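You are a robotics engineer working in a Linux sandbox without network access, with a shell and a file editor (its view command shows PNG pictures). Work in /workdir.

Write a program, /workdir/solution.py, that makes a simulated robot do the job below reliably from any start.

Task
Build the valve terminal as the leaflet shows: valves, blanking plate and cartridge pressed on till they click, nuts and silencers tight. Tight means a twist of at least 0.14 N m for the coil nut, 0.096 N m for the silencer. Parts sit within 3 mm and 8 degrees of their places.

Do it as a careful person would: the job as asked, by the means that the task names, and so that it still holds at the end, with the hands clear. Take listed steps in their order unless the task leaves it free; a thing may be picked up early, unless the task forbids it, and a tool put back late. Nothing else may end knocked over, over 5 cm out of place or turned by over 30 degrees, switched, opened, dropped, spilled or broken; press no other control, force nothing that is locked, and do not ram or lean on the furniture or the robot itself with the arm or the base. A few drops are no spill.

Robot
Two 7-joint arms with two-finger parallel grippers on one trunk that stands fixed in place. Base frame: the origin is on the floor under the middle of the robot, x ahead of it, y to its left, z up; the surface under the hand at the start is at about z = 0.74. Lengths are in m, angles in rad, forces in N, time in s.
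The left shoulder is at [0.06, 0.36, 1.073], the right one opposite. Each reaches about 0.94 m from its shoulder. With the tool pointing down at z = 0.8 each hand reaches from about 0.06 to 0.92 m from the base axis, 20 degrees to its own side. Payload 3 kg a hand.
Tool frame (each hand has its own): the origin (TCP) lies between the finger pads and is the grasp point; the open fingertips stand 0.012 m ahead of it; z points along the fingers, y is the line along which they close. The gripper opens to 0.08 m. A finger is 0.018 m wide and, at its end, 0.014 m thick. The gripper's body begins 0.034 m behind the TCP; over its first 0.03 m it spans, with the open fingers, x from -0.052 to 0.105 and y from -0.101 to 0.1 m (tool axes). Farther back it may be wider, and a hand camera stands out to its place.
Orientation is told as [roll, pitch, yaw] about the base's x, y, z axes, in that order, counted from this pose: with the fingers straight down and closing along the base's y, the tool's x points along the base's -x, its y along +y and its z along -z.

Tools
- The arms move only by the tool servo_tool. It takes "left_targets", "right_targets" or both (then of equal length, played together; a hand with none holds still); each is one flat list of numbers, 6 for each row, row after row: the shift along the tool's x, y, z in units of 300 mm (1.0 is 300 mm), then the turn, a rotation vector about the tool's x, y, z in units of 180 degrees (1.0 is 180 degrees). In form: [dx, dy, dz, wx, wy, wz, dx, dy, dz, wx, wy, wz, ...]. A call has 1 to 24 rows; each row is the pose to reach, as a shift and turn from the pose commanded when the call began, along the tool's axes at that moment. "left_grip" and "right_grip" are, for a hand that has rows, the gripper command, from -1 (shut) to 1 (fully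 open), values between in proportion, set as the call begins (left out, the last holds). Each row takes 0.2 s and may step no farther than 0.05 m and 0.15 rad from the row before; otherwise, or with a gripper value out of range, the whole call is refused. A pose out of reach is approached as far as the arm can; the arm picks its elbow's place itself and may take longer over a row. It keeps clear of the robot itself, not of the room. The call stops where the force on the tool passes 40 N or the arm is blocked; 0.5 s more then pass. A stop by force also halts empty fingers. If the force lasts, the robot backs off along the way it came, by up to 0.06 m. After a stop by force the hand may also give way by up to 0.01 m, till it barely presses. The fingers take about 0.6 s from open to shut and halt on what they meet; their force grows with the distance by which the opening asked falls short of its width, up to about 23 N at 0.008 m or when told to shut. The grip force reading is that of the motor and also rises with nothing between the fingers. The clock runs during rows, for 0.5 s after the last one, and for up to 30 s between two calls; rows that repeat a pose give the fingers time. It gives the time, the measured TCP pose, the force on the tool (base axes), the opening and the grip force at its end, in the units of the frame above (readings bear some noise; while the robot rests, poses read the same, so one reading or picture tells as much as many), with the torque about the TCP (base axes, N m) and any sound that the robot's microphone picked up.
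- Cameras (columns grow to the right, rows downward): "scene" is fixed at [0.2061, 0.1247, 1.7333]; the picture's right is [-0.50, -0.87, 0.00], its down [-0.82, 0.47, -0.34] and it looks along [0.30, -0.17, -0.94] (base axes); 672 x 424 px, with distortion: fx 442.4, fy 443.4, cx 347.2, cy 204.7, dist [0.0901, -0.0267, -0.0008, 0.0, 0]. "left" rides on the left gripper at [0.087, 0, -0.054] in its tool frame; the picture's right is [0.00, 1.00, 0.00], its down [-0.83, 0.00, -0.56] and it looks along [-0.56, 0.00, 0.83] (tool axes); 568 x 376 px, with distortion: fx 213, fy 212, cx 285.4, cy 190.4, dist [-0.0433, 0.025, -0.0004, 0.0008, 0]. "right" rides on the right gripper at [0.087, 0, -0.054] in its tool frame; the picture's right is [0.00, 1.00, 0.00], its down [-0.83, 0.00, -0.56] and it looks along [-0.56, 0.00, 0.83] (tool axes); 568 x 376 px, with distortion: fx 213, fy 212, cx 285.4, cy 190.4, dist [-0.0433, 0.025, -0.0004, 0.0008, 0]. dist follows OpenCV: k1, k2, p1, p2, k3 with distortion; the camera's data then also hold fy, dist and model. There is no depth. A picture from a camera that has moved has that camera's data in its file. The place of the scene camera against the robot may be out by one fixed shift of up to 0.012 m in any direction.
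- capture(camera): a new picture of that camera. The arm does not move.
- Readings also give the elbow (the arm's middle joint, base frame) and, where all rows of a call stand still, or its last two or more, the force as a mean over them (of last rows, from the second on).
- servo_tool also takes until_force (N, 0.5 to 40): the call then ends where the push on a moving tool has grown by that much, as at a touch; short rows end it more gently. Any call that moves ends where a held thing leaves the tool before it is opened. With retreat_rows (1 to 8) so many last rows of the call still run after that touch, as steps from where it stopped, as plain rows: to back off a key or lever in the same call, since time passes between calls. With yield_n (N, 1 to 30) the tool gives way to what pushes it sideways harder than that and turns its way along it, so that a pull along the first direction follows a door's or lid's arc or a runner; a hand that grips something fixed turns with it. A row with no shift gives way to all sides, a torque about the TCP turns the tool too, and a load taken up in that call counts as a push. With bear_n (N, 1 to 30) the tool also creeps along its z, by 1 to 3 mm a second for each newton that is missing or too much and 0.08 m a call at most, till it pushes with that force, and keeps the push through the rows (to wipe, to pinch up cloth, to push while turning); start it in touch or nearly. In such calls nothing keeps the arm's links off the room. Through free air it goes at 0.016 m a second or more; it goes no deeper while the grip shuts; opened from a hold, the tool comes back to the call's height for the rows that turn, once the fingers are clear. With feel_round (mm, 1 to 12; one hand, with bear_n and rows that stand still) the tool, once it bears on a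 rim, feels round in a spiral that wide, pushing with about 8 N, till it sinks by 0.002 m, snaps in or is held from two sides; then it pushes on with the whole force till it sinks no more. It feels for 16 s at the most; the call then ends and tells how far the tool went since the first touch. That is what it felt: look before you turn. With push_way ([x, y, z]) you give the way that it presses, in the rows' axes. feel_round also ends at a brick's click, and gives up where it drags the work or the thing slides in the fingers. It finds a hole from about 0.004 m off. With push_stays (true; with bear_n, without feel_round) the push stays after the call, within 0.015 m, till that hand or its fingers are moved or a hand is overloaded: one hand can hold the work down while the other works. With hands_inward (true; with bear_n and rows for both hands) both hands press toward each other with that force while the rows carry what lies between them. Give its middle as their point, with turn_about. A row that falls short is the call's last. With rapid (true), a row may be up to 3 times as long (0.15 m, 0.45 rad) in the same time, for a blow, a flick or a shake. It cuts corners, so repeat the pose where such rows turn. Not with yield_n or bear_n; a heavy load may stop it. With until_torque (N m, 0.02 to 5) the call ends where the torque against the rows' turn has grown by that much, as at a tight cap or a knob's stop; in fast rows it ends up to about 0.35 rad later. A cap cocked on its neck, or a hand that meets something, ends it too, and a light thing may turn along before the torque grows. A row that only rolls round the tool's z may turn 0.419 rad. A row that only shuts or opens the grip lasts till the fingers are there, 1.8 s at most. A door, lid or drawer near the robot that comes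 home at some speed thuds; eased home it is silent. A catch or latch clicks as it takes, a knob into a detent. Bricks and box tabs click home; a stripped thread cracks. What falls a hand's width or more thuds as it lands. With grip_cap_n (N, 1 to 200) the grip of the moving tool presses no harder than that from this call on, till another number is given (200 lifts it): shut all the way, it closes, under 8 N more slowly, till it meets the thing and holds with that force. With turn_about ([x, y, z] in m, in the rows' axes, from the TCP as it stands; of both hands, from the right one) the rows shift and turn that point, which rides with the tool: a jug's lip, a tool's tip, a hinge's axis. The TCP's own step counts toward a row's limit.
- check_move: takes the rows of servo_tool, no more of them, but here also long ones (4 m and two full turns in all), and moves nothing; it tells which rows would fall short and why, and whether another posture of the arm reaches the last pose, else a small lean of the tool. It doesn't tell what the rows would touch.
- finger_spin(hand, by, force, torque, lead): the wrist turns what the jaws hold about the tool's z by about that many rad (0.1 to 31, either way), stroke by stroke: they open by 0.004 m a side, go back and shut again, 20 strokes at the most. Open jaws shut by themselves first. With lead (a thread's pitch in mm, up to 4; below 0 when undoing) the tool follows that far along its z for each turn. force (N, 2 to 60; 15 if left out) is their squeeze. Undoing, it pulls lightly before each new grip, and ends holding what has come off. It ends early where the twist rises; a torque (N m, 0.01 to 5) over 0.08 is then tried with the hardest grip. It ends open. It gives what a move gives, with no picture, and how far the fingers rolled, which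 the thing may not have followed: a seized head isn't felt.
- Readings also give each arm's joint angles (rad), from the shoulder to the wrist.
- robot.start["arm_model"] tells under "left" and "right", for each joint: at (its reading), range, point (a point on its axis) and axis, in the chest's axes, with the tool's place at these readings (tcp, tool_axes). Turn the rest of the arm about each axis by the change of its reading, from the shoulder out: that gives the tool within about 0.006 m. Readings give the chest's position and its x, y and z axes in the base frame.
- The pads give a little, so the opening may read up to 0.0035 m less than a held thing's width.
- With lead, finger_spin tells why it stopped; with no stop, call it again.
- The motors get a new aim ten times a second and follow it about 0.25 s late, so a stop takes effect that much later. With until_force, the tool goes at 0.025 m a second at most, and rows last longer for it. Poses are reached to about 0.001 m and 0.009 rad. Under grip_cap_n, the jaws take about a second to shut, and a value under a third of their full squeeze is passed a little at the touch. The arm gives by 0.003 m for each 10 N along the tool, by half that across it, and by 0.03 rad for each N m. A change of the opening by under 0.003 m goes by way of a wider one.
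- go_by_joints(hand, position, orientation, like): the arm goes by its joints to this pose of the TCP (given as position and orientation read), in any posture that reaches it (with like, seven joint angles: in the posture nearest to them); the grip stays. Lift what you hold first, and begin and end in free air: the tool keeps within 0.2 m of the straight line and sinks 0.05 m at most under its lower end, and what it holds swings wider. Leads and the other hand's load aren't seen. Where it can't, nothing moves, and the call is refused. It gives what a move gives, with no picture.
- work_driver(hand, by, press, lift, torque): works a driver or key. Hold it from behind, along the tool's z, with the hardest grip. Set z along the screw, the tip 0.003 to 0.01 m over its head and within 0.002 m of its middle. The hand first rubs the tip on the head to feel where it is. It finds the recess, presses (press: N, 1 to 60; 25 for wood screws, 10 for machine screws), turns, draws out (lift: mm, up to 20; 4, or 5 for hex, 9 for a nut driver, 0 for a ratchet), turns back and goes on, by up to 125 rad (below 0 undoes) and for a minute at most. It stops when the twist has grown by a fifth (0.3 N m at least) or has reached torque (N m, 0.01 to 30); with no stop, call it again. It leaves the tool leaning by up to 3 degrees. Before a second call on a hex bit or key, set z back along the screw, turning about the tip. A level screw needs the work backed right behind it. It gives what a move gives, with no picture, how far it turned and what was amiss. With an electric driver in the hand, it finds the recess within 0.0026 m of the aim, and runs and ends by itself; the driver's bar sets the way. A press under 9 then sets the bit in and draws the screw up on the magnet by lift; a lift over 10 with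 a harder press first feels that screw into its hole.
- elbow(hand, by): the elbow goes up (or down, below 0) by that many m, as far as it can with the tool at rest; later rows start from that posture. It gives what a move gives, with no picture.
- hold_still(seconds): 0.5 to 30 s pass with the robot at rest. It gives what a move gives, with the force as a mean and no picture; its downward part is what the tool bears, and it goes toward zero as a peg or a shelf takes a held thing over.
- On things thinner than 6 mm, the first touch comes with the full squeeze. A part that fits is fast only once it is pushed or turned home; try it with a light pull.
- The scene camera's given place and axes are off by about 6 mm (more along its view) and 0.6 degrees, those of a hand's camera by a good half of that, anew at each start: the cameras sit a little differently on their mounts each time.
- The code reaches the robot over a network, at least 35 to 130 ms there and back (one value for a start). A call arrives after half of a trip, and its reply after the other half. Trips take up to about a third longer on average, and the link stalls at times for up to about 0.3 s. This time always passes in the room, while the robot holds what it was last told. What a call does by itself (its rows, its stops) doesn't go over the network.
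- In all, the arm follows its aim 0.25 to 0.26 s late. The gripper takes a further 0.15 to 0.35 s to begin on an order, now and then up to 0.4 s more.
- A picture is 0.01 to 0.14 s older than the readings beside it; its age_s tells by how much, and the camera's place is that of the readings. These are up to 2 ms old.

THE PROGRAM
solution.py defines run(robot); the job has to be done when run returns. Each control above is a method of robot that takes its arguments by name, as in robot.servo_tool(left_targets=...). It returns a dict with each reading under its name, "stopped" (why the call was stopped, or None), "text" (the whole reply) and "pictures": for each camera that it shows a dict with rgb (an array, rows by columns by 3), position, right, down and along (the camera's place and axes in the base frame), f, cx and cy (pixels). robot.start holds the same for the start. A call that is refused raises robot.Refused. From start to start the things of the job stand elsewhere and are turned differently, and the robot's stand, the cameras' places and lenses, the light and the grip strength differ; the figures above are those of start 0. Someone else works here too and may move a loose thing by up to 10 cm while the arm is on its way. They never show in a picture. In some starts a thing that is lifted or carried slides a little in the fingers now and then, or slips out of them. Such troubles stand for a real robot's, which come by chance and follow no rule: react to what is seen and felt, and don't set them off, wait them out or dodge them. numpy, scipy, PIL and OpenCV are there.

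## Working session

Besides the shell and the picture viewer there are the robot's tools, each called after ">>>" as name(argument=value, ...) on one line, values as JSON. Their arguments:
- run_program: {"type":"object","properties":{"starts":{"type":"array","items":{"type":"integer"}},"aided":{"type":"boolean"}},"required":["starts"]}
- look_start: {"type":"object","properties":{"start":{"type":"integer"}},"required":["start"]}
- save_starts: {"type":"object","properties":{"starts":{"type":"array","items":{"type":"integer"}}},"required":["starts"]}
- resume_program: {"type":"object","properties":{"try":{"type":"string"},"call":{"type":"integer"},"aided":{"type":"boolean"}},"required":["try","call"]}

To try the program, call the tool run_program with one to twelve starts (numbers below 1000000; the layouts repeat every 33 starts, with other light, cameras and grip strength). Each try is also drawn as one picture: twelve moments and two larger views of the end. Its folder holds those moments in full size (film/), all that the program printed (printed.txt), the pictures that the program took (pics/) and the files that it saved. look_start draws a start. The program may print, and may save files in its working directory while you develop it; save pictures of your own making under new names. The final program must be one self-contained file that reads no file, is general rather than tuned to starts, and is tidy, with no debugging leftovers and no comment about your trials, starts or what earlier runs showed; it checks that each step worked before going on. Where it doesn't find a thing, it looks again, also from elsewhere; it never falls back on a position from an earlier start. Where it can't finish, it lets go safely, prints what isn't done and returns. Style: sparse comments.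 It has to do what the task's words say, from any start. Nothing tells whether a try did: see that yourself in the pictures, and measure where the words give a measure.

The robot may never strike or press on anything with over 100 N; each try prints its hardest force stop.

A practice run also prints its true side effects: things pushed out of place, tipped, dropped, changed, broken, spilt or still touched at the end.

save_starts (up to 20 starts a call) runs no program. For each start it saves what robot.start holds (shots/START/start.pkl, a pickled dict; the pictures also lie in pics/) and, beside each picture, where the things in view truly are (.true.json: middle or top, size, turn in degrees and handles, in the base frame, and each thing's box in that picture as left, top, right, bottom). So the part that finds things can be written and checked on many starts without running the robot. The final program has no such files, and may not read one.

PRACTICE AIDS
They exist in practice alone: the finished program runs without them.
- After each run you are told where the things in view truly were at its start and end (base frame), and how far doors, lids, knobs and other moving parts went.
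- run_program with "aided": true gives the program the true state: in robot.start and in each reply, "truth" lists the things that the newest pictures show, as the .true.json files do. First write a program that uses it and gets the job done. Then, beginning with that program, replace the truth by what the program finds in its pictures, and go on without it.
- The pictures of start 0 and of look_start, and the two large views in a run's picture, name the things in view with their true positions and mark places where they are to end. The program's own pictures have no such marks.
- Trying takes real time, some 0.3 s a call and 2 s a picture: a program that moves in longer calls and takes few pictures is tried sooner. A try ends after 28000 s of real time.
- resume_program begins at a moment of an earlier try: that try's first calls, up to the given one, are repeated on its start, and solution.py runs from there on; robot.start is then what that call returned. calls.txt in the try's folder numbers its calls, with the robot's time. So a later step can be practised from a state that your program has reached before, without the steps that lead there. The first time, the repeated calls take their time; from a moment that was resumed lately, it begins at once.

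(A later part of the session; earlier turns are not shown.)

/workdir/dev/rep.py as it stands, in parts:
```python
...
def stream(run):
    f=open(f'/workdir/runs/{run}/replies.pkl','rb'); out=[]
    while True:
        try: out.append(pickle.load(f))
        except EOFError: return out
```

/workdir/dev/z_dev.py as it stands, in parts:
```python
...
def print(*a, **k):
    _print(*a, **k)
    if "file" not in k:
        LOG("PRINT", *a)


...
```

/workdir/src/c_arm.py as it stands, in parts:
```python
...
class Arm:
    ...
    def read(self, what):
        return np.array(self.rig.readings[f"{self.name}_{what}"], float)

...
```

```bash
cd /workdir; grep -n "" runs/015_start6/log.txt | sed -n '225,301p' | cut -d: -f2- | cut -c1-170
```

```text
 617 1159.4 down -0.31
 618 1160.6 plan silencer None 0 left 0.82 [-126.15  140.27   14.39] 0.00 0.00 [-33. -62.  31.]
 624 1171.8 grip 14.60 14.50 21.20 [ 0.15 -0.05  0.04]
 626 1175.2 load silencer 0.49 0.98 [ 0.01 -0.14 -0.78 -0.47 -0.39 -0.05] true-believed [-0.8 -0.2  1.4] yaw -61/150 tilt 1/0
 631 1181.9 hover [0. 0. 0.] [ 0.72 -0.31  8.04]
 632 1183.2 touch [ 0.7   0.   -0.66] [ 1.01  0.2  -3.7 ]
 633 1184.4 roll 0.10 0.20  [-32.86 -61.88  71.73] 14.50 [ 0.9  1.3 -0.7] [ 0.02 -0.01  0.03] 5
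 634 1185.8 pull [-0.2   0.07 -0.29] [-0.1 -0.1  0.9]
 635 1187.2 pull [-0.07 -0.06 -0.37] [-0.3 -0.   1.6]
 636 1188.6 pull [ 0.16 -0.18 -0.48] [-0.21 -0.2   2.6 ]
 637 1190.0 pull [ 0.09 -0.   -0.5 ] [-0.31  0.1   3.5 ]
 640 1193.3 hover [-1.  0.  0.] [-0.87 -0.04  7.33]
 641 1194.8 touch [ 0.76 -0.01 -0.46] [ 3.3  -1.3  -0.39]
 642 1196.0 roll 0.10 0.20  [-32.85 -61.68  70.23] 14.50 [ 4.   -0.4   0.21] [-0.02 -0.01 -0.05] 5
 643 1197.4 pull [ 3.57  1.17 -1.59] [-0.  -0.1 -0. ]
 650 1207.1 roll 0.10 1.31  [-32.85 -61.78  67.03] 15.10 [-0.3  1.9  1.1] [-0.01 -0.02 -0.03] 5
 654 1213.6 roll 0.10 1.31  [-32.54 -61.88  66.83] 15.30 [ 0.2  0.4 -0.4] [-0.01 -0.02 -0.03] 5
 660 1221.7 roll 0.10 1.30  [-33.15 -61.78  66.93] 15.40 [-0.5  0.6  0.8] [ 0.04  0.   -0.05] 5
 663 1227.0 roll 0.10 1.31  [-32.54 -61.78  66.53] 15.40 [-1.5  3.1 -0.3] [-0.02  0.03  0.04] 5
 667 1233.3 roll 0.10 1.30  [-32.24 -61.88  66.73] 15.30 [ 0.3 -0.   0.9] [-0.04 -0.03  0.  ] 5
 670 1238.5 roll 0.10 1.31  [-32.64 -61.58  66.83] 15.30 [ 0.7 -0.  -0.2] [-0.01  0.02  0.07] 5
 673 1243.8 roll 0.10 1.31  [-33.14 -61.88  66.53] 15.10 [-0.7  2.3  0.3] [-0.01 -0.03 -0.01] 5
 676 1249.4 roll 0.10 1.31  [-31.95 -61.78  67.13] 15.10 [ 0.39 -0.3   2.7 ] [-0.05  0.   -0.01] 5
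 681 1256.6 roll 0.10 1.31  [-33.14 -61.88  66.83] 15.00 [-0.1  0.1  0.8] [0.02 0.   0.01] 5
 684 1261.9 roll 0.10 1.31  [-32.34 -61.68  66.93] 14.90 [-0.5  0.1  0.9] [-0.02  0.   -0.02] 5
 688 1268.2 roll 0.10 1.31  [-32.64 -61.58  66.93] 14.90 [-0.3 -0.6  0.2] [ 0.02 -0.01 -0.03] 5
 691 1274.0 roll 0.10 1.31  [-32.64 -61.78  66.23] 14.90 [0.7 3.9 0.7] [ 0.   -0.02  0.  ] 5
 695 1280.2 roll 0.10 1.31  [-32.94 -61.78  66.23] 14.80 [0.  3.4 1. ] [-0.08 -0.02  0.  ] 5
 702 1289.8 roll 0.10 1.31  [-33.24 -61.68  66.03] 15.00 [0.  3.4 0.6] [ 0.09 -0.01  0.06] 5
 705 1294.7 roll 0.10 0.12 the amount asked; th [-32.14 -61.68  66.83] 14.60 [-1.2  1.1  0.5] [-0.04  0.02 -0.02] 5
 705 1294.7 screwed 3.03
 708 1299.4 roll 0.14 0.10 the amount asked; th [-32.42 -62.07  57.73] 18.30 [ 0.3 -0.2 -0.3] [-0.05 -0.02 -0.12] 5
 711 1303.4 roll 0.14 0.02 the amount asked; th [-32.72 -62.27  57.63] 17.90 [ 0.1 -0.7  0.4] [ 0.03  0.04 -0.13] 5
 714 1307.3 roll 0.14 0.02 the amount asked; th [-32.32 -61.87  57.53] 17.90 [-0.6  0.   0.2] [-0.01 -0.03 -0.06] 5
 721 1315.0 roll 0.12 0.03 the amount asked; th [-32.02 -61.57  57.53] 17.90 [ 0.3 -0.6  0.2] [-0.04 -0.01 -0.09] 5
 724 1318.9 roll 0.12 0.02 the amount asked; th [-33.12 -62.47  57.43] 17.90 [ 0.6 -0.7  0.4] [ 0.   -0.01 -0.08] 5
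 727 1322.6 roll 0.11 0.02 the amount asked; th [-33.02 -62.37  57.43] 18.10 [-0.2  0.7  0.2] [ 0.    0.01 -0.2 ] 5
 730 1326.7 roll 0.11 0.02 the amount asked; th [-32.92 -62.27  57.43] 17.90 [-0.3 -0.6  0.1] [ 0.03  0.03 -0.11] 5
 731 1327.9 PRINT Mishap: the silencer is not tight yet.
 735 1333.1 roll 0.10 0.03 the amount asked; th [-32.25 -61.88  68.13] 14.70 [0.2 0.3 0.7] [0.05 0.   0.09] 5
 738 1337.0 roll 0.10 0.05 the amount asked; th [-32.65 -62.08  68.33] 14.20 [ 0.2 -0.8  0.3] [0.   0.01 0.11] 5
 742 1341.8 roll 0.10 0.02 the amount asked; th [-32.35 -61.48  67.43] 14.60 [ 0.5 -0.7  0.7] [0.   0.01 0.08] 5
 742 1341.8 screwed 2.74
 745 1346.3 roll 0.14 0.03 the amount asked; th [-33.12 -62.17  57.63] 18.00 [-0.1  0.7 -0. ] [ 0.01  0.   -0.13] 5
 748 1351.1 roll 0.14 0.02 the amount asked; th [-33.02 -62.07  57.63] 18.10 [-0.   0.1  0.1] [ 0.    0.02 -0.11] 5
 751 1355.0 roll 0.14 0.03 the amount asked; th [-32.92 -61.97  57.63] 17.90 [-0.1 -0.2  0.5] [ 0.01  0.01 -0.04] 5
 754 1358.9 roll 0.12 0.01 the amount asked; th [-32.82 -61.97  57.63] 17.80 [0.2 0.2 0. ] [ 0.05  0.01 -0.06] 5
 757 1363.0 roll 0.12 0.02 the amount asked; th [-32.82 -61.97  57.63] 18.30 [ 0.5 -0.6 -0.1] [-0.02  0.01 -0.09] 5
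 760 1366.9 roll 0.11 0.02 the amount asked; th [-32.92 -61.97  57.53] 17.90 [-0.4  0.2 -0. ] [-0.02 -0.02 -0.13] 5
 763 1370.6 roll 0.11 0.02 the amount asked; th [-32.92 -62.07  57.53] 17.70 [0.3 0.5 0.7] [-0.01 -0.01 -0.09] 5
 764 1371.8 PRINT Mishap: the silencer is not tight yet.
 768 1377.0 roll 0.10 0.03 the amount asked; th [-32.65 -62.18  68.13] 14.40 [0.1 0.2 1. ] [0.01 0.02 0.09] 5
 771 1380.9 roll 0.10 0.07 the amount asked; th [-32.75 -62.08  68.43] 14.10 [-0.2 -0.8  0.4] [0.04 0.01 0.08] 5
 774 1384.8 roll 0.10 0.08 the amount asked; th [-32.95 -62.58  68.33] 14.40 [-2.91 -0.2   3.89] [0.02 0.05 0.01] 5
 774 1384.8 screwed 2.74
 777 1389.5 roll 0.14 0.02 the amount asked; th [-33.22 -62.47  57.43] 18.00 [-1.   0.2  0.8] [-0.02  0.01 -0.11] 5
 780 1393.5 roll 0.14 0.03 the amount asked; th [-33.22 -62.47  57.43] 18.00 [-0.2  0.4  0.1] [ 0.    0.02 -0.02] 5
 783 1397.4 roll 0.14 0.03 the amount asked; th [-33.02 -62.27  57.43] 17.80 [ 0.4 -0.6 -0.4] [ 0.02  0.   -0.13] 5
 786 1401.1 roll 0.12 0.02 the amount asked; th [-33.12 -62.37  57.33] 18.10 [-0.2  0.4  0.9] [-0.03  0.02 -0.1 ] 5
 789 1405.3 roll 0.12 0.02 the amount asked; th [-32.62 -61.97  57.43] 18.00 [ 0.4  1.  -0.2] [ 0.02  0.   -0.11] 5
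 792 1409.3 roll 0.11 0.01 the amount asked; th [-32.52 -61.87  57.33] 18.10 [-0.8 -0.2  0.4] [ 0.01 -0.01 -0.11] 5
 795 1413.4 roll 0.11 0.01 the amount asked; th [-32.52 -61.77  57.33] 18.00 [ 0.9 -0.2 -0.9] [ 0.03  0.   -0.06] 5
 796 1414.6 PRINT Mishap: the silencer is not tight yet.
 800 1420.1 roll 0.10 0.05 the amount asked; th [-32.45 -61.58  67.93] 14.10 [-0.2  0.   1. ] [ 0.02 -0.04  0.1 ] 5
 804 1425.1 roll 0.10 0.02 the amount asked; th [-32.55 -61.68  68.43] 14.20 [ 0.2 -0.2  0.9] [0.04 0.   0.09] 5
 807 1429.1 roll 0.10 0.09 the amount asked; th [-32.55 -61.58  68.63] 14.40 [ 0.9 -1.6  0.9] [0.   0.03 0.12] 5
 807 1429.1 screwed 2.74
 810 1433.6 roll 0.14 0.02 the amount asked; th [-32.92 -62.17  58.13] 17.90 [0.7 0.8 0. ] [ 0.    0.02 -0.07] 5
 813 1437.5 roll 0.14 0.02 the amount asked; th [-32.82 -61.97  56.83] 17.80 [-0.  -0.1  0.4] [ 0.03  0.02 -0.13] 5
 816 1441.5 roll 0.14 0.03 the amount asked; th [-33.12 -62.27  57.93] 17.90 [0.6 0.6 0.6] [-0.01 -0.05 -0.1 ] 5
 819 1445.3 roll 0.12 0.01 the amount asked; th [-33.02 -62.17  57.93] 17.90 [ 0.1  0.4 -0.7] [ 0.03 -0.02 -0.07] 5
 822 1449.2 roll 0.12 0.01 the amount asked; th [-33.02 -62.17  57.93] 17.90 [-0.2  0.5 -0.8] [ 0.   -0.02 -0.1 ] 5
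 825 1452.9 roll 0.11 0.01 the amount asked; th [-33.12 -62.07  58.03] 17.70 [ 0.2  0.9 -0.1] [-0.01 -0.01 -0.05] 5
 828 1456.6 roll 0.11 0.02 the amount asked; th [-32.82 -61.87  57.13] 17.90 [ 1.4  0.5 -0.7] [ 0.03  0.05 -0.12] 5
 829 1457.8 PRINT Mishap: the silencer is not tight yet.
 833 1466.4 PRINT Not done: silencer.
 833 1466.4 PRINT sim 1466 s, cpu 116 s, 833 calls
```

```bash
cd /workdir; cat dev/rep.py; python3 -c "
exec(open('dev/rep.py').read())
s=stream('runs/015_start21')
for i in list(range(43,54)):
    n,k,r=s[i]
    print(i,n,{a:b for a,b in k.items() if 'targets' not in a}); print('   ',r['text'].replace('\n',' | ')[:900])
"; grep -c heard runs/015_start*/log.txt; tail -30 runs/015_start21/printed.txt; ls runs/015_start21
```

```text
import pickle
def stream(run):
    f=open(f'/workdir/runs/{run}/replies.pkl','rb'); out=[]
    while True:
        try: out.append(pickle.load(f))
        except EOFError: return out
runs/015_start1/log.txt:13
runs/015_start14/log.txt:11
runs/015_start18/log.txt:4
runs/015_start21/log.txt:4
runs/015_start23/log.txt:13
runs/015_start25/log.txt:14
runs/015_start3/log.txt:11
runs/015_start4/log.txt:11
runs/015_start5/log.txt:11
runs/015_start6/log.txt:11
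runs/015_start7/log.txt:11
runs/015_start8/log.txt:11
Mishap: a catch was not heard to take.
Mishap: a catch was not heard to take.
Mishap: a catch was not heard to take.
Mishap: a catch was not heard to take.
Not done: red valve, yellow valve, green valve, blanking plate, coil, coil, coil, coil nut, coil nut, coil nut, cartridge, silencer, silencer.
sim 250 s, cpu 63 s, 162 calls
calls.txt
film
film.png
log.txt
pics
printed.txt
replies.pkl
solution.pyTraceback (most recent call last):
  File "<string>", line 3, in <module>
    s=stream('runs/015_start21')
  File "<string>", line 3, in stream
FileNotFoundError: [Errno 2] No such file or directory: '/workdir/runs/runs/015_start21/replies.pkl'
```

```bash
cd /workdir; grep heard runs/015_start21/log.txt runs/015_start1/log.txt| cut -c1-200; python3 -c "
exec(open('dev/rep.py').read())
s=stream('015_start21')
for i in list(range(44,54)):
    n,k,r=s[i]
    print(i,n,{a:b for a,b in k.items() if 'targets' not in a}); print('   ',r['text'].replace('\n',' | ')[:700])
"
```

```text
runs/015_start21/log.txt:  80  151.1 PRINT Mishap: a catch was not heard to take.
runs/015_start21/log.txt: 106  181.6 PRINT Mishap: a catch was not heard to take.
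runs/015_start21/log.txt: 132  211.8 PRINT Mishap: a catch was not heard to take.
runs/015_start21/log.txt: 158  242.4 PRINT Mishap: a catch was not heard to take.
runs/015_start1/log.txt:  57  135.5 heard: snap
runs/015_start1/log.txt:  80  164.7 heard: snap
runs/015_start1/log.txt: 111  218.6 heard: snap
runs/015_start1/log.txt: 140  272.6 heard: snap
runs/015_start1/log.txt: 217  409.7 heard: pop
runs/015_start1/log.txt: 280  525.7 heard: snap
runs/015_start1/log.txt: 310  590.4 heard: pop
runs/015_start1/log.txt: 340  652.5 heard: snap
runs/015_start1/log.txt: 347  667.1 heard: pop
runs/015_start1/log.txt: 354  677.7 heard: snap
runs/015_start1/log.txt: 385  728.8 heard: pop
runs/015_start1/log.txt: 449  858.2 heard: snap
runs/015_start1/log.txt: 469  884.7 heard: snap
44 servo_tool {'until_force': 6}
    time_s: 108.9 | left_position: [0.7692, 0.0855, 0.8409] | left_orientation: [-0.002, 0.005, 0.274] | left_wrist_force: [1.0, -0.6, -1.0] | left_ft_torque: [0.01, 0.03, 0.05] | left_width: 0.0085 | left_finger_force: 38.8 | left_joint angles: [0.066, 1.023, 0.473, 1.171, -0.461, 1.052, 0.843] | left_elbow: [0.3637, 0.3021, 1.1748] | right_position: [0.4717, -0.4698, 1.1473] | right_orientation: [0.002, 0.005, 0.002] | right_wrist_force: [-0.1, -0.1, -0.2] | right_ft_torque: [-0.01, 0.0, 0.0] | right_width: 0.017 | right_finger_force: 0.1 | right_joint angles: [-0.354, -0.415, 0.08, 2.299, 0.035, 1.262, -0.293] | right_elbow: [0.0149, -0.3358, 1.3945] | left joints allow a turn about the tool'
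45 servo_tool {'until_force': 4}
    time_s: 110.2 | left_position: [0.7692, 0.0854, 0.8328] | left_orientation: [-0.002, 0.004, 0.274] | left_wrist_force: [-0.2, 0.2, 0.7] | left_ft_torque: [0.02, -0.01, 0.0] | left_width: 0.0085 | left_finger_force: 39.1 | left_joint angles: [0.07, 1.035, 0.466, 1.169, -0.461, 1.042, 0.843] | left_elbow: [0.3637, 0.3004, 1.1689] | right_position: [0.4717, -0.4698, 1.1473] | right_orientation: [0.002, 0.005, 0.002] | right_wrist_force: [-0.6, 0.4, -0.1] | right_ft_torque: [0.0, 0.01, -0.03] | right_width: 0.017 | right_finger_force: 0.1 | right_joint angles: [-0.354, -0.415, 0.08, 2.299, 0.035, 1.262, -0.293] | right_elbow: [0.0149, -0.3358, 1.3945] | left joints allow a turn about the tool's 
46 servo_tool {}
    time_s: 111.4 | left_position: [0.7687, 0.0855, 0.8327] | left_orientation: [-0.002, 0.0, 0.274] | left_wrist_force: [1.9, 1.4, 2.6] | left_mean force: [1.71, 0.91, 3.11] | left_ft_torque: [0.03, -0.02, 0.0] | left_width: 0.0085 | left_finger_force: 38.8 | left_joint angles: [0.068, 1.03, 0.466, 1.178, -0.463, 1.033, 0.845] | left_elbow: [0.3663, 0.3044, 1.1749] | right_position: [0.4716, -0.4697, 1.1474] | right_orientation: [0.002, 0.005, 0.002] | right_wrist_force: [0.0, -0.1, 0.0] | right_mean force: [0.07, -0.23, -0.09] | right_ft_torque: [-0.04, 0.01, -0.01] | right_width: 0.017 | right_finger_force: 0.1 | right_joint angles: [-0.354, -0.415, 0.08, 2.299, 0.035, 1.262, -0.293] | right_
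47 servo_tool {}
    time_s: 112.5 | left_position: [0.7686, 0.0858, 0.8326] | left_orientation: [-0.009, 0.0, 0.274] | left_wrist_force: [2.2, 0.8, 5.6] | left_mean force: [1.98, 0.77, 5.92] | left_ft_torque: [0.04, -0.05, -0.02] | left_width: 0.0085 | left_finger_force: 38.8 | left_joint angles: [0.065, 1.028, 0.468, 1.185, -0.461, 1.025, 0.843] | left_elbow: [0.3642, 0.3035, 1.1727] | right_position: [0.4716, -0.4697, 1.1474] | right_orientation: [0.002, 0.005, 0.002] | right_wrist_force: [-0.1, 0.5, 0.5] | right_mean force: [-0.09, -0.09, -0.21] | right_ft_torque: [0.02, 0.0, -0.02] | right_width: 0.017 | right_finger_force: 0.0 | right_joint angles: [-0.354, -0.415, 0.08, 2.299, 0.035, 1.262, -0.293] | righ
48 servo_tool {}
    time_s: 113.7 | left_position: [0.7687, 0.0858, 0.8324] | left_orientation: [-0.009, 0.002, 0.274] | left_wrist_force: [0.4, 0.7, 8.7] | left_mean force: [1.36, 0.96, 8.91] | left_ft_torque: [0.02, 0.0, -0.03] | left_width: 0.0085 | left_finger_force: 39.0 | left_joint angles: [0.065, 1.03, 0.468, 1.183, -0.459, 1.026, 0.843] | left_elbow: [0.3642, 0.3035, 1.1727] | right_position: [0.4714, -0.4697, 1.1474] | right_orientation: [0.002, 0.005, 0.002] | right_wrist_force: [-0.3, 0.0, 0.4] | right_mean force: [0.06, 0.03, 0.27] | right_ft_torque: [-0.03, 0.01, -0.03] | right_width: 0.017 | right_finger_force: 0.0 | right_joint angles: [-0.354, -0.415, 0.08, 2.299, 0.035, 1.262, -0.293] | right_
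49 servo_tool {}
    time_s: 114.9 | left_position: [0.7688, 0.0854, 0.8317] | left_orientation: [-0.007, 0.0, 0.272] | left_wrist_force: [0.9, -2.3, 11.1] | left_mean force: [1.85, -1.77, 10.63] | left_ft_torque: [0.17, 0.02, 0.01] | left_width: 0.0085 | left_finger_force: 39.3 | left_joint angles: [0.066, 1.031, 0.466, 1.182, -0.461, 1.026, 0.843] | left_elbow: [0.3628, 0.3034, 1.1716] | right_position: [0.4714, -0.4698, 1.1474] | right_orientation: [0.002, 0.005, 0.002] | right_wrist_force: [-0.3, 0.5, -0.8] | right_mean force: [-0.18, -0.02, -0.18] | right_ft_torque: [0.0, 0.01, 0.0] | right_width: 0.017 | right_finger_force: 0.0 | right_joint angles: [-0.354, -0.415, 0.08, 2.299, 0.035, 1.262, -0.293] | rig
50 servo_tool {}
    time_s: 116.0 | left_position: [0.7688, 0.0854, 0.8317] | left_orientation: [-0.007, 0.0, 0.274] | left_wrist_force: [1.7, 0.1, 12.8] | left_mean force: [2.75, -0.63, 11.78] | left_ft_torque: [0.16, 0.07, -0.05] | left_width: 0.0085 | left_finger_force: 39.0 | left_joint angles: [0.066, 1.031, 0.466, 1.182, -0.461, 1.026, 0.843] | left_elbow: [0.3628, 0.3034, 1.1716] | right_position: [0.4714, -0.4698, 1.1474] | right_orientation: [0.002, 0.005, 0.002] | right_wrist_force: [-0.5, -0.7, 1.3] | right_mean force: [0.07, -0.32, -0.14] | right_ft_torque: [0.01, -0.01, -0.01] | right_width: 0.017 | right_finger_force: 0.0 | right_joint angles: [-0.354, -0.415, 0.08, 2.299, 0.035, 1.262, -0.293] | 
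51 servo_tool {}
    time_s: 117.2 | left_position: [0.7688, 0.0854, 0.8317] | left_orientation: [-0.007, 0.0, 0.274] | left_wrist_force: [1.2, -0.6, 15.6] | left_mean force: [1.37, 0.14, 15.56] | left_ft_torque: [0.15, 0.11, -0.03] | left_width: 0.0085 | left_finger_force: 39.1 | left_joint angles: [0.066, 1.031, 0.466, 1.182, -0.459, 1.026, 0.843] | left_elbow: [0.3628, 0.3034, 1.1716] | right_position: [0.4713, -0.4698, 1.1475] | right_orientation: [0.002, 0.005, 0.002] | right_wrist_force: [-0.6, 0.2, 0.8] | right_mean force: [0.0, -0.11, 0.05] | right_ft_torque: [-0.03, 0.03, 0.0] | right_width: 0.017 | right_finger_force: 0.0 | right_joint angles: [-0.354, -0.415, 0.08, 2.299, 0.035, 1.262, -0.293] | right
52 servo_tool {}
    time_s: 118.4 | left_position: [0.7688, 0.0854, 0.8317] | left_orientation: [-0.009, -0.001, 0.274] | left_wrist_force: [2.7, -1.4, 17.2] | left_mean force: [3.05, -0.93, 17.92] | left_ft_torque: [0.12, 0.12, -0.02] | left_width: 0.0085 | left_finger_force: 39.3 | left_joint angles: [0.066, 1.03, 0.466, 1.183, -0.459, 1.023, 0.843] | left_elbow: [0.366, 0.3014, 1.1704] | right_position: [0.4713, -0.4698, 1.1475] | right_orientation: [0.002, 0.005, 0.002] | right_wrist_force: [0.2, 0.1, -0.1] | right_mean force: [0.06, 0.19, 0.05] | right_ft_torque: [0.0, 0.02, -0.05] | right_width: 0.017 | right_finger_force: 0.0 | right_joint angles: [-0.354, -0.415, 0.08, 2.299, 0.035, 1.262, -0.293] | rig
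53 servo_tool {}
    time_s: 119.4 | left_position: [0.7688, 0.0854, 0.8317] | left_orientation: [-0.005, 0.002, 0.272] | left_wrist_force: [2.4, 2.7, -0.4] | left_ft_torque: [0.08, -0.12, -0.05] | left_width: 0.0085 | left_finger_force: 38.8 | left_joint angles: [0.07, 1.03, 0.463, 1.18, -0.457, 1.028, 0.843] | left_elbow: [0.3677, 0.3008, 1.1707] | right_position: [0.4717, -0.4697, 1.1473] | right_orientation: [0.002, 0.005, 0.002] | right_wrist_force: [-0.2, 0.3, 0.4] | right_ft_torque: [-0.03, 0.0, -0.02] | right_width: 0.017 | right_finger_force: 0.1 | right_joint angles: [-0.354, -0.415, 0.08, 2.299, 0.035, 1.262, -0.293] | right_elbow: [0.0149, -0.3358, 1.3945] | left joints allow a turn about the tool's 
```

```bash
cd /workdir; for s in 1 3 14 8 7; do echo == $s; grep -E "plan|load|touch|press|heard" runs/015_start$s/log.txt | cut -c1-150 | awk '/plan coil/{exit} {print}' | grep -v plan | sed -e 's/\[[^]]*\] true-believed/tb/' | head -34; done
```

```text
== 1
  30   78.5 load red valve 0.44 0.90 tb [ 0.4  0.1 -2.1] yaw 0/0 tilt 0/0
  40  101.4 load yellow valve 0.68 1.02 tb [ 0.7  0.5 -1.2] yaw 1/1 tilt 0/0
  50  126.4 load red valve 0.60 1.10 tb [-0.3  0.2 -0.6] yaw 0/-1 tilt 0/0
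  54  132.0 touch [ 0.2  -0.08  2.27] [-0.1  0.1 -0.4]
  55  133.2 press [0.74 0.37 3.44] [-0.3 -0.3 -0.3] 0
  56  134.3 press [ 1.09 -0.34  6.24] [-0.7 -0.  -0.3] 0
  57  135.5 heard: snap
  57  135.5 press [ 3.08 -1.12  8.2 ] [-0.4  0.1 -1.2] 1
  67  149.8 load yellow valve 0.67 1.24 tb [-0.9 -0.4 -1.7] yaw 1/-0 tilt 0/0
  73  157.2 touch [ 0.51 -0.1   6.82] [ 0.1  0.4 -1. ]
  74  157.2 load yellow valve 0.73 1.24 tb [-0.2  0.6 -0.8] yaw 1/1 tilt 0/0
  75  159.0 press [-0.04  0.19 -0.73] [ 0.2  0.2 -1.9] 1
  76  160.1 press [ 0.09  0.27 -0.73] [-0.3  0.1 -3.7] 1
  77  161.3 press [ 2.11 -1.06  2.1 ] [-0.7  0.5 -3.8] 1
  78  162.4 press [ 1.85 -0.94  4.58] [-0.7  0.5 -3.9] 1
  79  163.6 press [ 1.52 -0.95  7.58] [-0.7  0.6 -4. ] 1
  80  164.7 heard: snap
  80  164.7 press [ 2.26 -0.49  9.71] [-0.1  0.3 -4.7] 2
  91  186.5 load green valve 0.55 0.20 tb [-0.4  0.5 -0.3] yaw 62/62 tilt 1/0
 101  206.5 load green valve 0.52 1.25 tb [-0.4  0.6 -1.2] yaw 1/0 tilt 0/0
 107  214.0 touch [ 0.43 -0.16  2.89] [ 1.3 -0.7  0.3]
 108  215.2 press [0.41 0.07 2.09] [-0.8 -0.2 -0.1] 2
 109  216.3 press [ 0.88 -0.84  5.5 ] [-0.9 -0.  -0.2] 2
 110  217.5 press [-0.24 -0.68  8.57] [-0.8  0.2 -0.3] 2
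 111  218.6 heard: snap
 111  218.6 press [ 3.31 -1.2   8.92] [-0.6 -0.  -1.3] 3
 121  235.8 load blanking plate 0.30 1.22 tb [-0.3 -0.  -0.8] yaw 1/0 tilt 0/0
 131  261.5 load blanking plate 0.50 1.16 tb [ 0.   0.2 -1.4] yaw -1/-0 tilt 0/0
 137  269.2 touch [0.36 0.03 2.37] [-0.3 -0.2  1.5]
 138  270.3 press [-1.58  0.75  3.67] [ 0.  -0.1 -0.1] 3
 139  271.5 press [-0.23 -0.23  6.54] [-0.1 -0.2 -0.2] 3
 140  272.6 heard: snap
 140  272.6 press [1.62 1.02 7.89] [-0.6 -0.  -1. ] 4
== 3
  30   76.9 load red valve 0.47 1.00 tb [-0.5  1.1 -0.8] yaw -1/-0 tilt 0/0
  36   84.5 touch [0.52 0.11 2.61] [ 1.1 -0.6  0.1]
  37   85.6 press [ 0.18 -0.36  3.3 ] [-0.7 -0.1 -0.1] 0
  38   86.7 press [ 0.65 -0.9   6.28] [-0.7  0.2 -0.2] 0
  39   87.9 heard: snap
  39   87.9 press [ 0.36 -0.    8.67] [-0.4 -0.2 -1. ] 1
  49  101.1 load yellow valve 0.61 0.98 tb [-0.4  1.3 -0.9] yaw -1/-1 tilt 0/0
  55  108.6 touch [-0.04 -0.45  2.34] [ 0.7  0.3 -1.6]
  56  109.7 press [-0.76 -0.17  3.51] [ 0.3  0.4 -0.3] 1
  57  110.9 press [ 0.46 -0.23  4.49] [ 0.1  0.5 -0.3] 1
  58  112.0 press [0.19 0.1  7.83] [ 0.1  0.5 -0.4] 1
  59  113.2 heard: snap
  59  113.2 press [ 2.91 -3.1  10.1 ] [-0.1 -0.  -1.4] 2
  69  127.6 load green valve 0.53 1.05 tb [-0.6  0.4  0.2] yaw 0/1 tilt 0/1
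  75  134.9 touch [0.26 0.16 4.29] [-0.2  0.4 -1.7]
  76  134.9 load green valve 0.52 0.93 tb [-0.8  0.3 -0.8] yaw -1/-1 tilt 1/0
  77  136.6 press [-0.13  0.22 -0.76] [ 0.1  0.2 -1. ] 2
  78  137.8 press [ 0.72 -0.03 -0.36] [-1.   0.2 -2.5] 2
  79  138.9 press [-0.08 -1.03  3.01] [-0.8  0.6 -2.7] 2
  80  140.1 press [0.55 0.03 5.7 ] [-1.   0.5 -2.8] 2
  81  141.2 press [ 1.39 -1.46  7.71] [-1.2  0.7 -2.8] 2
  82  142.3 heard: snap
  82  142.3 press [ 5.37 -4.6   6.82] [-0.9  0.  -3.9] 3
  92  158.9 load blanking plate 0.41 1.12 tb [-0.   0.3  0.7] yaw -60/-60 tilt 0/0
 102  185.6 load blanking plate 0.48 1.04 tb [-1.1 -0.1 -0.3] yaw 0/-0 tilt 1/0
 108  192.9 heard: snap
 108  192.9 touch [-0.14  0.49  0.33] [ 4.2   4.01 -9.8 ]
== 14
== 8
  32   83.0 load red valve 0.66 1.19 tb [-0.4  0.1 -1.1] yaw 1/1 tilt 0/0
  37   89.9 touch [-0.06 -0.34  2.51] [-0.5  0.8 -0.5]
  38   91.1 press [-0.79  0.39  5.28] [ 0.1 -0.1 -0.1] 0
  39   92.3 press [-0.42  0.95  7.87] [ 0.1 -0.1 -0.2] 0
  40   93.4 press [1.81 0.23 8.52] [-0.4  0.1 -0.3] 0
  41   94.6 heard: snap
  41   94.6 press [ 5.04 -0.81 10.5 ] [ 0.2  0.4 -1.2] 1
  51  110.8 load yellow valve 0.61 1.24 tb [ 0.1 -0.1  1.9] yaw 1/1 tilt 1/0
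  56  117.3 heard: snap
  56  117.3 touch [-0.36  0.04 -1.86] [ -0.27  -0.1  -10.  ]
  66  137.5 load green valve 0.47 1.15 tb [ 0.2 -0.1  0.4] yaw 0/0 tilt 0/0
  76  158.3 load green valve 0.45 0.82 tb [-0.5 -0.   0.1] yaw 1/0 tilt 0/1
  82  165.9 touch [ 0.05 -0.6   1.84] [0.6 0.6 0.4]
  83  167.1 press [1.15 1.34 2.83] [-0.2  0.1 -0. ] 2
  84  168.2 press [2.73 1.46 5.  ] [-0.4  0.1 -0.1] 2
  85  169.4 press [0.89 0.27 8.12] [-0.4  0.4 -0.2] 2
  86  170.6 heard: snap
  86  170.6 press [ 5.06 -1.32  7.97] [ 0.5  0.5 -1.1] 3
  96  187.1 load blanking plate 0.56 1.18 tb [-0.4 -0.2 -1.2] yaw 1/0 tilt 0/0
 107  216.9 load blanking plate 0.41 1.23 tb [-0.2  0.5 -0.6] yaw 0/-0 tilt 0/0
 113  224.5 touch [-0.77  0.06  6.67] [-0.1 -0.4 -0.4]
 114  224.5 load blanking plate 0.73 1.21 tb [ 0.   0.6 -0.3] yaw 0/-0 tilt 0/0
 115  226.3 press [2.62 1.29 2.66] [ 0.2 -0.6 -0.4] 3
 116  227.4 press [3.94 2.18 1.74] [ 0.51 -0.6  -3.3 ] 3
 117  228.6 press [3.03 0.22 2.58] [ 0.51 -0.5  -4.  ] 3
 118  229.8 press [ 1.12 -0.63  5.77] [ 0.51 -0.4  -4.1 ] 3
 119  230.9 press [2.88 0.33 8.32] [ 0.51 -0.4  -4.3 ] 3
 120  232.1 heard: snap
 120  232.1 press [8.6  2.7  8.71] [ 0.82 -0.4  -5.3 ] 4
== 7
```

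View /workdir/runs/015_start21/film.png

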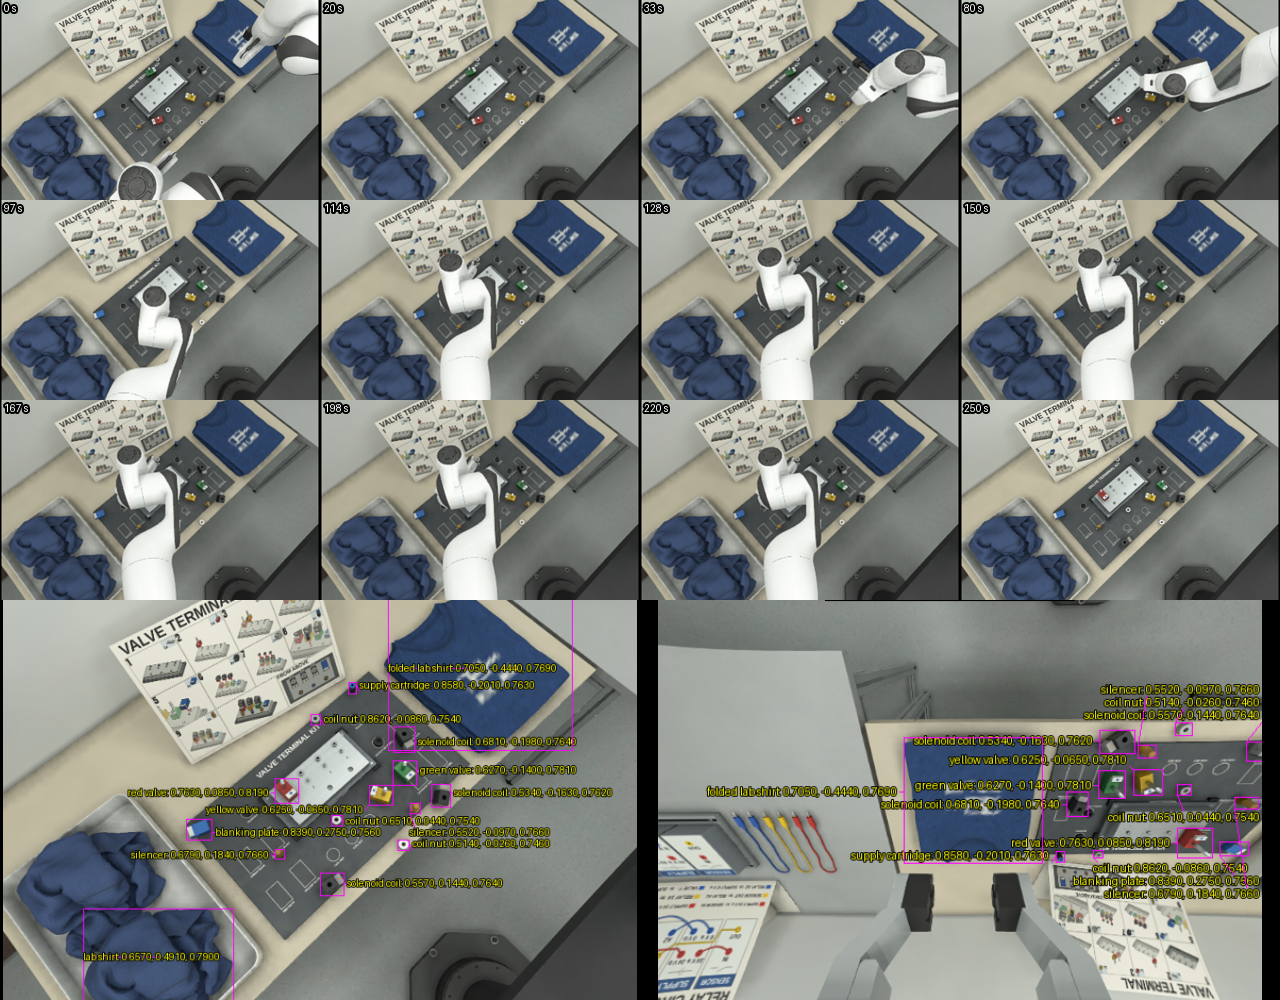

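```bash
cd /workdir; python3 -c "
exec(open('dev/rep.py').read())
s=stream('015_start21')
for i in list(range(45,54)):
    n,k,r=s[i]
    print(i,r['stopped'],'   ',r['text'].replace('\n',' | ')[680:])
print([k for k in s[49][2]])
s=stream('015_start1')
n,k,r=s[57]; print(r['text'][680:]); print([k for k in r])
"; cat dev/z_dev.py
```

```text
45 stopped in row 3 (left hand): the force on the tool changed by as much as was asked; the commanded pose now lies on the row's line, as far along as the tool got     rn about the tool's z of: [4.712, -1.571] | chest position: [-0.0, -0.0, 1.0731] | chest axes: [[1.0, 0.0, 0.0], [0.0, 1.0, 0.0], [0.0, 0.0, 1.0]] | stopped in row 3 (left hand): the force on the tool changed by as much as was asked; the commanded pose now lies on the row's line, as far along as the tool got
46 None     62, -0.293] | right_elbow: [0.0149, -0.3358, 1.3945] | left joints allow a turn about the tool's z of: [4.712, -1.571] | chest position: [-0.0, -0.0, 1.0731] | chest axes: [[1.0, 0.0, 0.0], [0.0, 1.0, 0.0], [0.0, 0.0, 1.0]]
47 None     .262, -0.293] | right_elbow: [0.0149, -0.3358, 1.3945] | left joints allow a turn about the tool's z of: [4.712, -1.571] | chest position: [-0.0001, -0.0, 1.0731] | chest axes: [[1.0, 0.0, 0.0001], [0.0, 1.0, 0.0], [-0.0001, 0.0, 1.0]]
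48 None     62, -0.293] | right_elbow: [0.0149, -0.3358, 1.3945] | left joints allow a turn about the tool's z of: [4.712, -1.571] | chest position: [-0.0002, -0.0, 1.0731] | chest axes: [[1.0, 0.0, 0.0002], [0.0, 1.0, 0.0], [-0.0002, 0.0, 1.0]]
49 None     1.262, -0.293] | right_elbow: [0.0149, -0.3358, 1.3945] | left joints allow a turn about the tool's z of: [4.712, -1.571] | chest position: [-0.0002, -0.0001, 1.0731] | chest axes: [[1.0, 0.0, 0.0002], [0.0, 1.0, 0.0001], [-0.0002, -0.0001, 1.0]]
50 None     5, 1.262, -0.293] | right_elbow: [0.0149, -0.3358, 1.3945] | left joints allow a turn about the tool's z of: [4.712, -1.571] | chest position: [-0.0002, -0.0, 1.0731] | chest axes: [[1.0, 0.0, 0.0002], [0.0, 1.0, 0.0], [-0.0002, 0.0, 1.0]]
51 None     262, -0.293] | right_elbow: [0.0149, -0.3358, 1.3945] | left joints allow a turn about the tool's z of: [4.712, -1.571] | chest position: [-0.0003, -0.0, 1.0731] | chest axes: [[1.0, 0.0, 0.0004], [0.0, 1.0, 0.0], [-0.0004, 0.0, 1.0]]
52 None     1.262, -0.293] | right_elbow: [0.0149, -0.3358, 1.3945] | left joints allow a turn about the tool's z of: [4.712, -1.571] | chest position: [-0.0004, -0.0001, 1.0731] | chest axes: [[1.0, 0.0, 0.0004], [0.0, 1.0, 0.0001], [-0.0004, -0.0001, 1.0]]
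53 None     rn about the tool's z of: [4.712, -1.571] | chest position: [-0.0, -0.0, 1.0731] | chest axes: [[1.0, 0.0, 0.0], [0.0, 1.0, 0.0], [0.0, 0.0, 1.0]]
['stopped', 'text', 'time_s', 'left_position', 'left_orientation', 'left_wrist_force', 'left_mean force', 'left_ft_torque', 'left_width', 'left_finger_force', 'left_joint angles', 'left_elbow', 'right_position', 'right_orientation', 'right_wrist_force', 'right_mean force', 'right_ft_torque', 'right_width', 'right_finger_force', 'right_joint angles', 'right_elbow', "left joints allow a turn about the tool's z of", 'chest position', 'chest axes', 'truth', 'pictures']
18, -0.256, 1.3838]
left joints allow a turn about the tool's z of: [2.443, -3.316]
chest position: [-0.0002, -0.0, 1.073]
chest axes: [[1.0, 0.0, 0.0001], [0.0, 1.0, 0.0001], [-0.0001, -0.0001, 1.0]]
heard: snap
['stopped', 'text', 'time_s', 'left_position', 'left_orientation', 'left_wrist_force', 'left_mean force', 'left_ft_torque', 'left_width', 'left_finger_force', 'left_joint angles', 'left_elbow', 'right_position', 'right_orientation', 'right_wrist_force', 'right_mean force', 'right_ft_torque', 'right_width', 'right_finger_force', 'right_joint angles', 'right_elbow', "left joints allow a turn about the tool's z of", 'chest position', 'chest axes', 'heard', 'truth', 'pictures']


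import pickle, time, traceback
_log = open("log.txt", "w")
_stream = open("replies.pkl", "wb")
_state = dict(t=0, n=0)


def LOG(*a):
    with np.printoptions(precision=2, suppress=True, linewidth=200):
        print("%4d %6.1f" % (_state["n"], _state["t"]), *["%.2f" % x if isinstance(x, float) else x for x in a], file=_log, flush=True)


def TRUTH(T, kind):
    names = {"coil": "solenoid coil", "cartridge": "supply cartridge"}
    c = apply(T, kind.shape.middle)
    things = [t for t in _state.get("truth") or [] if t["name"] == names.get(kind.name, kind.name)]
    t = min(things, key=lambda t: norm(np.array(t["centre"]) - c), default=None)
    return t and "true-believed %s yaw %.0f/%.0f tilt %s/%.0f" % (np.round((np.array(t["centre"]) - c) * 1000, 1), t["yaw"] + 90, np.arctan2(T[1, 0], T[0, 0]) / DEG, t["tilt"], tilt_of(T) / DEG)


class Recorder:
    def __init__(self, robot):
        self.robot, self.start, self.Refused = robot, robot.start, robot.Refused
        pickle.dump(dict(robot.start), _stream)

    def __getattr__(self, name):
        def call(**k):
            _state["n"] += 1
            try:
                r = getattr(self.robot, name)(**k)
            except self.Refused as e:
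                pickle.dump((name, k, str(e)), _stream)
                LOG("REFUSED", name, e)
                raise
            _state["t"] = r.get("time_s", _state["t"])
            _state["truth"] = r.get("truth")
            lean = dict(r, pictures={c: dict(p, rgb=None) for c, p in r.get("pictures", {}).items()})
            pickle.dump((name, k, lean), _stream)
            _stream.flush()
            if r["stopped"] and "as was asked" not in r["stopped"] and "torque grew" not in r["stopped"]:
                LOG("STOP", r["stopped"][:160])
            for line in r["text"].splitlines():
                if line.startswith("heard"):
                    LOG(line)
            return r
        return call


_run, _print = run, print


def print(*a, **k):
    _print(*a, **k)
    if "file" not in k:
        LOG("PRINT", *a)


def run(robot):
    try:
        _run(Recorder(robot))
    except Exception:
        LOG(traceback.format_exc())
        print("CRASH", traceback.format_exc()[-600:])
    print("sim %.0f s, cpu %.0f s, %d calls" % (_state["t"], time.process_time(), _state["n"]))
```

```bash
cd /workdir; grep -n -A32 "def tighten" tmp/src_014/i_skills.py | head -60; grep -E "twist|tight" runs/014_start25/log.txt runs/013_start0/log.txt| cut -d: -f2- | cut -c1-150 | head -50
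```

```text
199:    def tighten(self, arm, axis, width, torque):
200-        """Turns in small steps; returns the highest twist that was felt."""
201-        _, tool, angle = plan_stroke(axis, width, self.room(), [arm])
202-        if tool is None:
203-            raise Mishap("no room to tighten")
204-        best, spent = 0.0, 0.0
205-        while spent < 2.4:
206-            self.regrip(arm, tool, width)
207-            zero = self.twist(arm)
208-            arm.grip(0)
209-            for _ in range(int(angle / 0.2)):
210-                self.roll(arm, axis, 0.2, 0.07)
211-                twist = self.twist(arm, 2) - zero
212-                best, spent = max(best, twist), spent + 0.2
213-                LOG("tighten", spent, twist, arm.force, arm.width * 1000, self.rig.sounds[-2:])
214-                if best > 1.7 * torque or spent >= 2.4 or (spent > 0.7 and best < 0.05):
215-                    return best
216-        return best
217-
218-    def screw(self, arm, goal, thread):
219-        """Runs the load down its thread and tightens it; returns the arm that did it."""
220-        width, self.load = self.load.width, None
221-        axis, turned = goal[:3, 3] + thread.level * Z, 0.0
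222-        room = self.room()
223-        way = twirl(arm.pose, axis, np.arange(1, 50) * 0.1)
224-        rolls = arm.polar(self.rig.board @ way)[:, 5] - arm.sense * arm.range[6].mean()
225-        free = (room.crowding(way, width) < 1) & np.isfinite(strain(arm, way)) & (rolls < 2.5)
226-        angle = 0.1 * np.argmin(np.r_[free, False])
227-        if angle > 0.3:
228-            turned += self.stroke(arm, axis, angle, width)[1]
229-        arm.grip(width + SPARE)
230-        arm, tool, angle = plan_stroke(axis, thread.width, room, self.arms)
231-        if tool is None or angle < 0.3:
 290  487.3 tighten 0.20 0.04 [-0.27 -0.27  0.01] 20.90 ['pop', 'snap']
 292  490.5 tighten 0.40 0.05 [-0.14 -0.16 -3.17] 20.90 ['pop', 'snap']
 294  493.0 tighten 0.60 0.03 [-3.1   2.35 -3.02] 20.90 ['pop', 'snap']
 296  495.5 tighten 0.80 0.01 [-2.33  2.25 -2.82] 20.90 ['pop', 'snap']
 298  498.0 tighten 1.00 0.02 [-3.11  2.61 -3.02] 20.90 ['pop', 'snap']
 300  500.4 tighten 1.20 0.01 [ 0.1  -0.01 -3.63] 20.90 ['pop', 'snap']
 302  502.9 tighten 1.40 0.01 [-0.52 -0.1  -3.7 ] 20.90 ['pop', 'snap']
 304  505.5 tighten 1.60 0.04 [ 0.64  1.05 -0.94] 20.90 ['snap', 'pop']
 306  508.0 tighten 1.80 0.04 [-0.11 -0.02 -2.41] 20.90 ['snap', 'pop']
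 308  510.5 tighten 2.00 0.03 [-0.1   0.15 -1.14] 20.90 ['snap', 'pop']
 310  513.0 tighten 2.20 0.01 [ 0.08  0.3  -1.97] 20.90 ['snap', 'pop']
 312  515.5 tighten 2.40 0.00 [ 0.07  0.02 -1.55] 20.90 ['snap', 'pop']
 324  533.1 tighten 0.20 0.03 [ 0.07 -0.1   3.26] 21.50 ['snap', 'pop']
 326  535.6 tighten 0.40 0.07 [-0.08 -0.07  0.08] 21.50 ['snap', 'pop']
 328  538.1 tighten 0.60 0.04 [0.52 0.22 0.19] 21.30 ['snap', 'pop']
 330  540.6 tighten 0.80 0.06 [0.12 0.23 0.3 ] 21.30 ['snap', 'pop']
 332  543.0 tighten 1.00 0.05 [ 1.07  0.71 -0.04] 21.30 ['snap', 'pop']
 334  545.5 tighten 1.20 0.10 [2.05 1.22 2.79] 21.30 ['snap', 'pop']
 336  548.0 tighten 1.40 0.14 [ 1.08 -0.27  2.84] 21.30 ['snap', 'pop']
 338  550.5 tighten 1.60 0.11 [ 2.49 -0.98  2.45] 21.30 ['snap', 'pop']
 340  552.9 tighten 1.80 0.05 [0.7  0.22 0.43] 21.30 ['snap', 'pop']
 342  555.4 tighten 2.00 0.10 [ 1.6  -1.86  0.01] 21.30 ['snap', 'pop']
 344  557.9 tighten 2.20 0.14 [ 0.08 -0.81  2.56] 21.30 ['snap', 'pop']
 346  560.4 tighten 2.40 0.15 [ 1.33 -1.98  2.35] 21.30 ['snap', 'pop']
 412  673.3 tighten 0.20 0.01 [-1.07  1.05  3.34] 21.00 ['pop', 'snap']
 414  675.8 tighten 0.40 0.02 [-1.25  1.65  2.77] 21.00 ['pop', 'snap']
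 416  678.3 tighten 0.60 0.01 [-0.05  0.46  0.09] 21.00 ['pop', 'snap']
 418  680.8 tighten 0.80 -0.01 [-1.2   2.02  2.34] 21.00 ['pop', 'snap']
 450  739.9 tighten 0.20 0.06 [-0.58  0.02 -0.23] 21.00 ['snap', 'snap']
 452  742.4 tighten 0.40 0.10 [ 0.17 -0.33 -0.04] 20.80 ['snap', 'snap']
 454  744.8 tighten 0.60 0.07 [ 0.07 -0.34  0.37] 20.90 ['snap', 'snap']
 456  747.3 tighten 0.80 0.12 [ 0.09  0.27 -0.02] 21.20 ['snap', 'snap']
 458  749.8 tighten 1.00 0.09 [ 0.09 -0.41 -0.06] 21.00 ['snap', 'snap']
 460  752.3 tighten 1.20 0.12 [-0.15 -0.18  0.27] 20.60 ['snap', 'snap']
 462  754.8 tighten 1.40 0.08 [ 1.04 -2.51  0.1 ] 20.60 ['snap', 'snap']
 464  757.2 tighten 1.60 0.15 [-2.31 -3.74  0.43] 21.00 ['snap', 'snap']
 466  759.7 tighten 1.80 0.07 [-2.87 -3.76  1.02] 21.00 ['snap', 'snap']
 468  762.2 tighten 2.00 0.12 [-2.41 -2.5   0.1 ] 20.80 ['snap', 'pop']
 470  764.6 tighten 2.20 0.07 [-1.13 -0.2  -0.06] 20.80 ['snap', 'pop']
 472  767.1 tighten 2.40 0.18 [-3.09 -0.75  0.27] 21.30 ['snap', 'pop']grep: runs/013_start0/log.txt: No such file or directory
```

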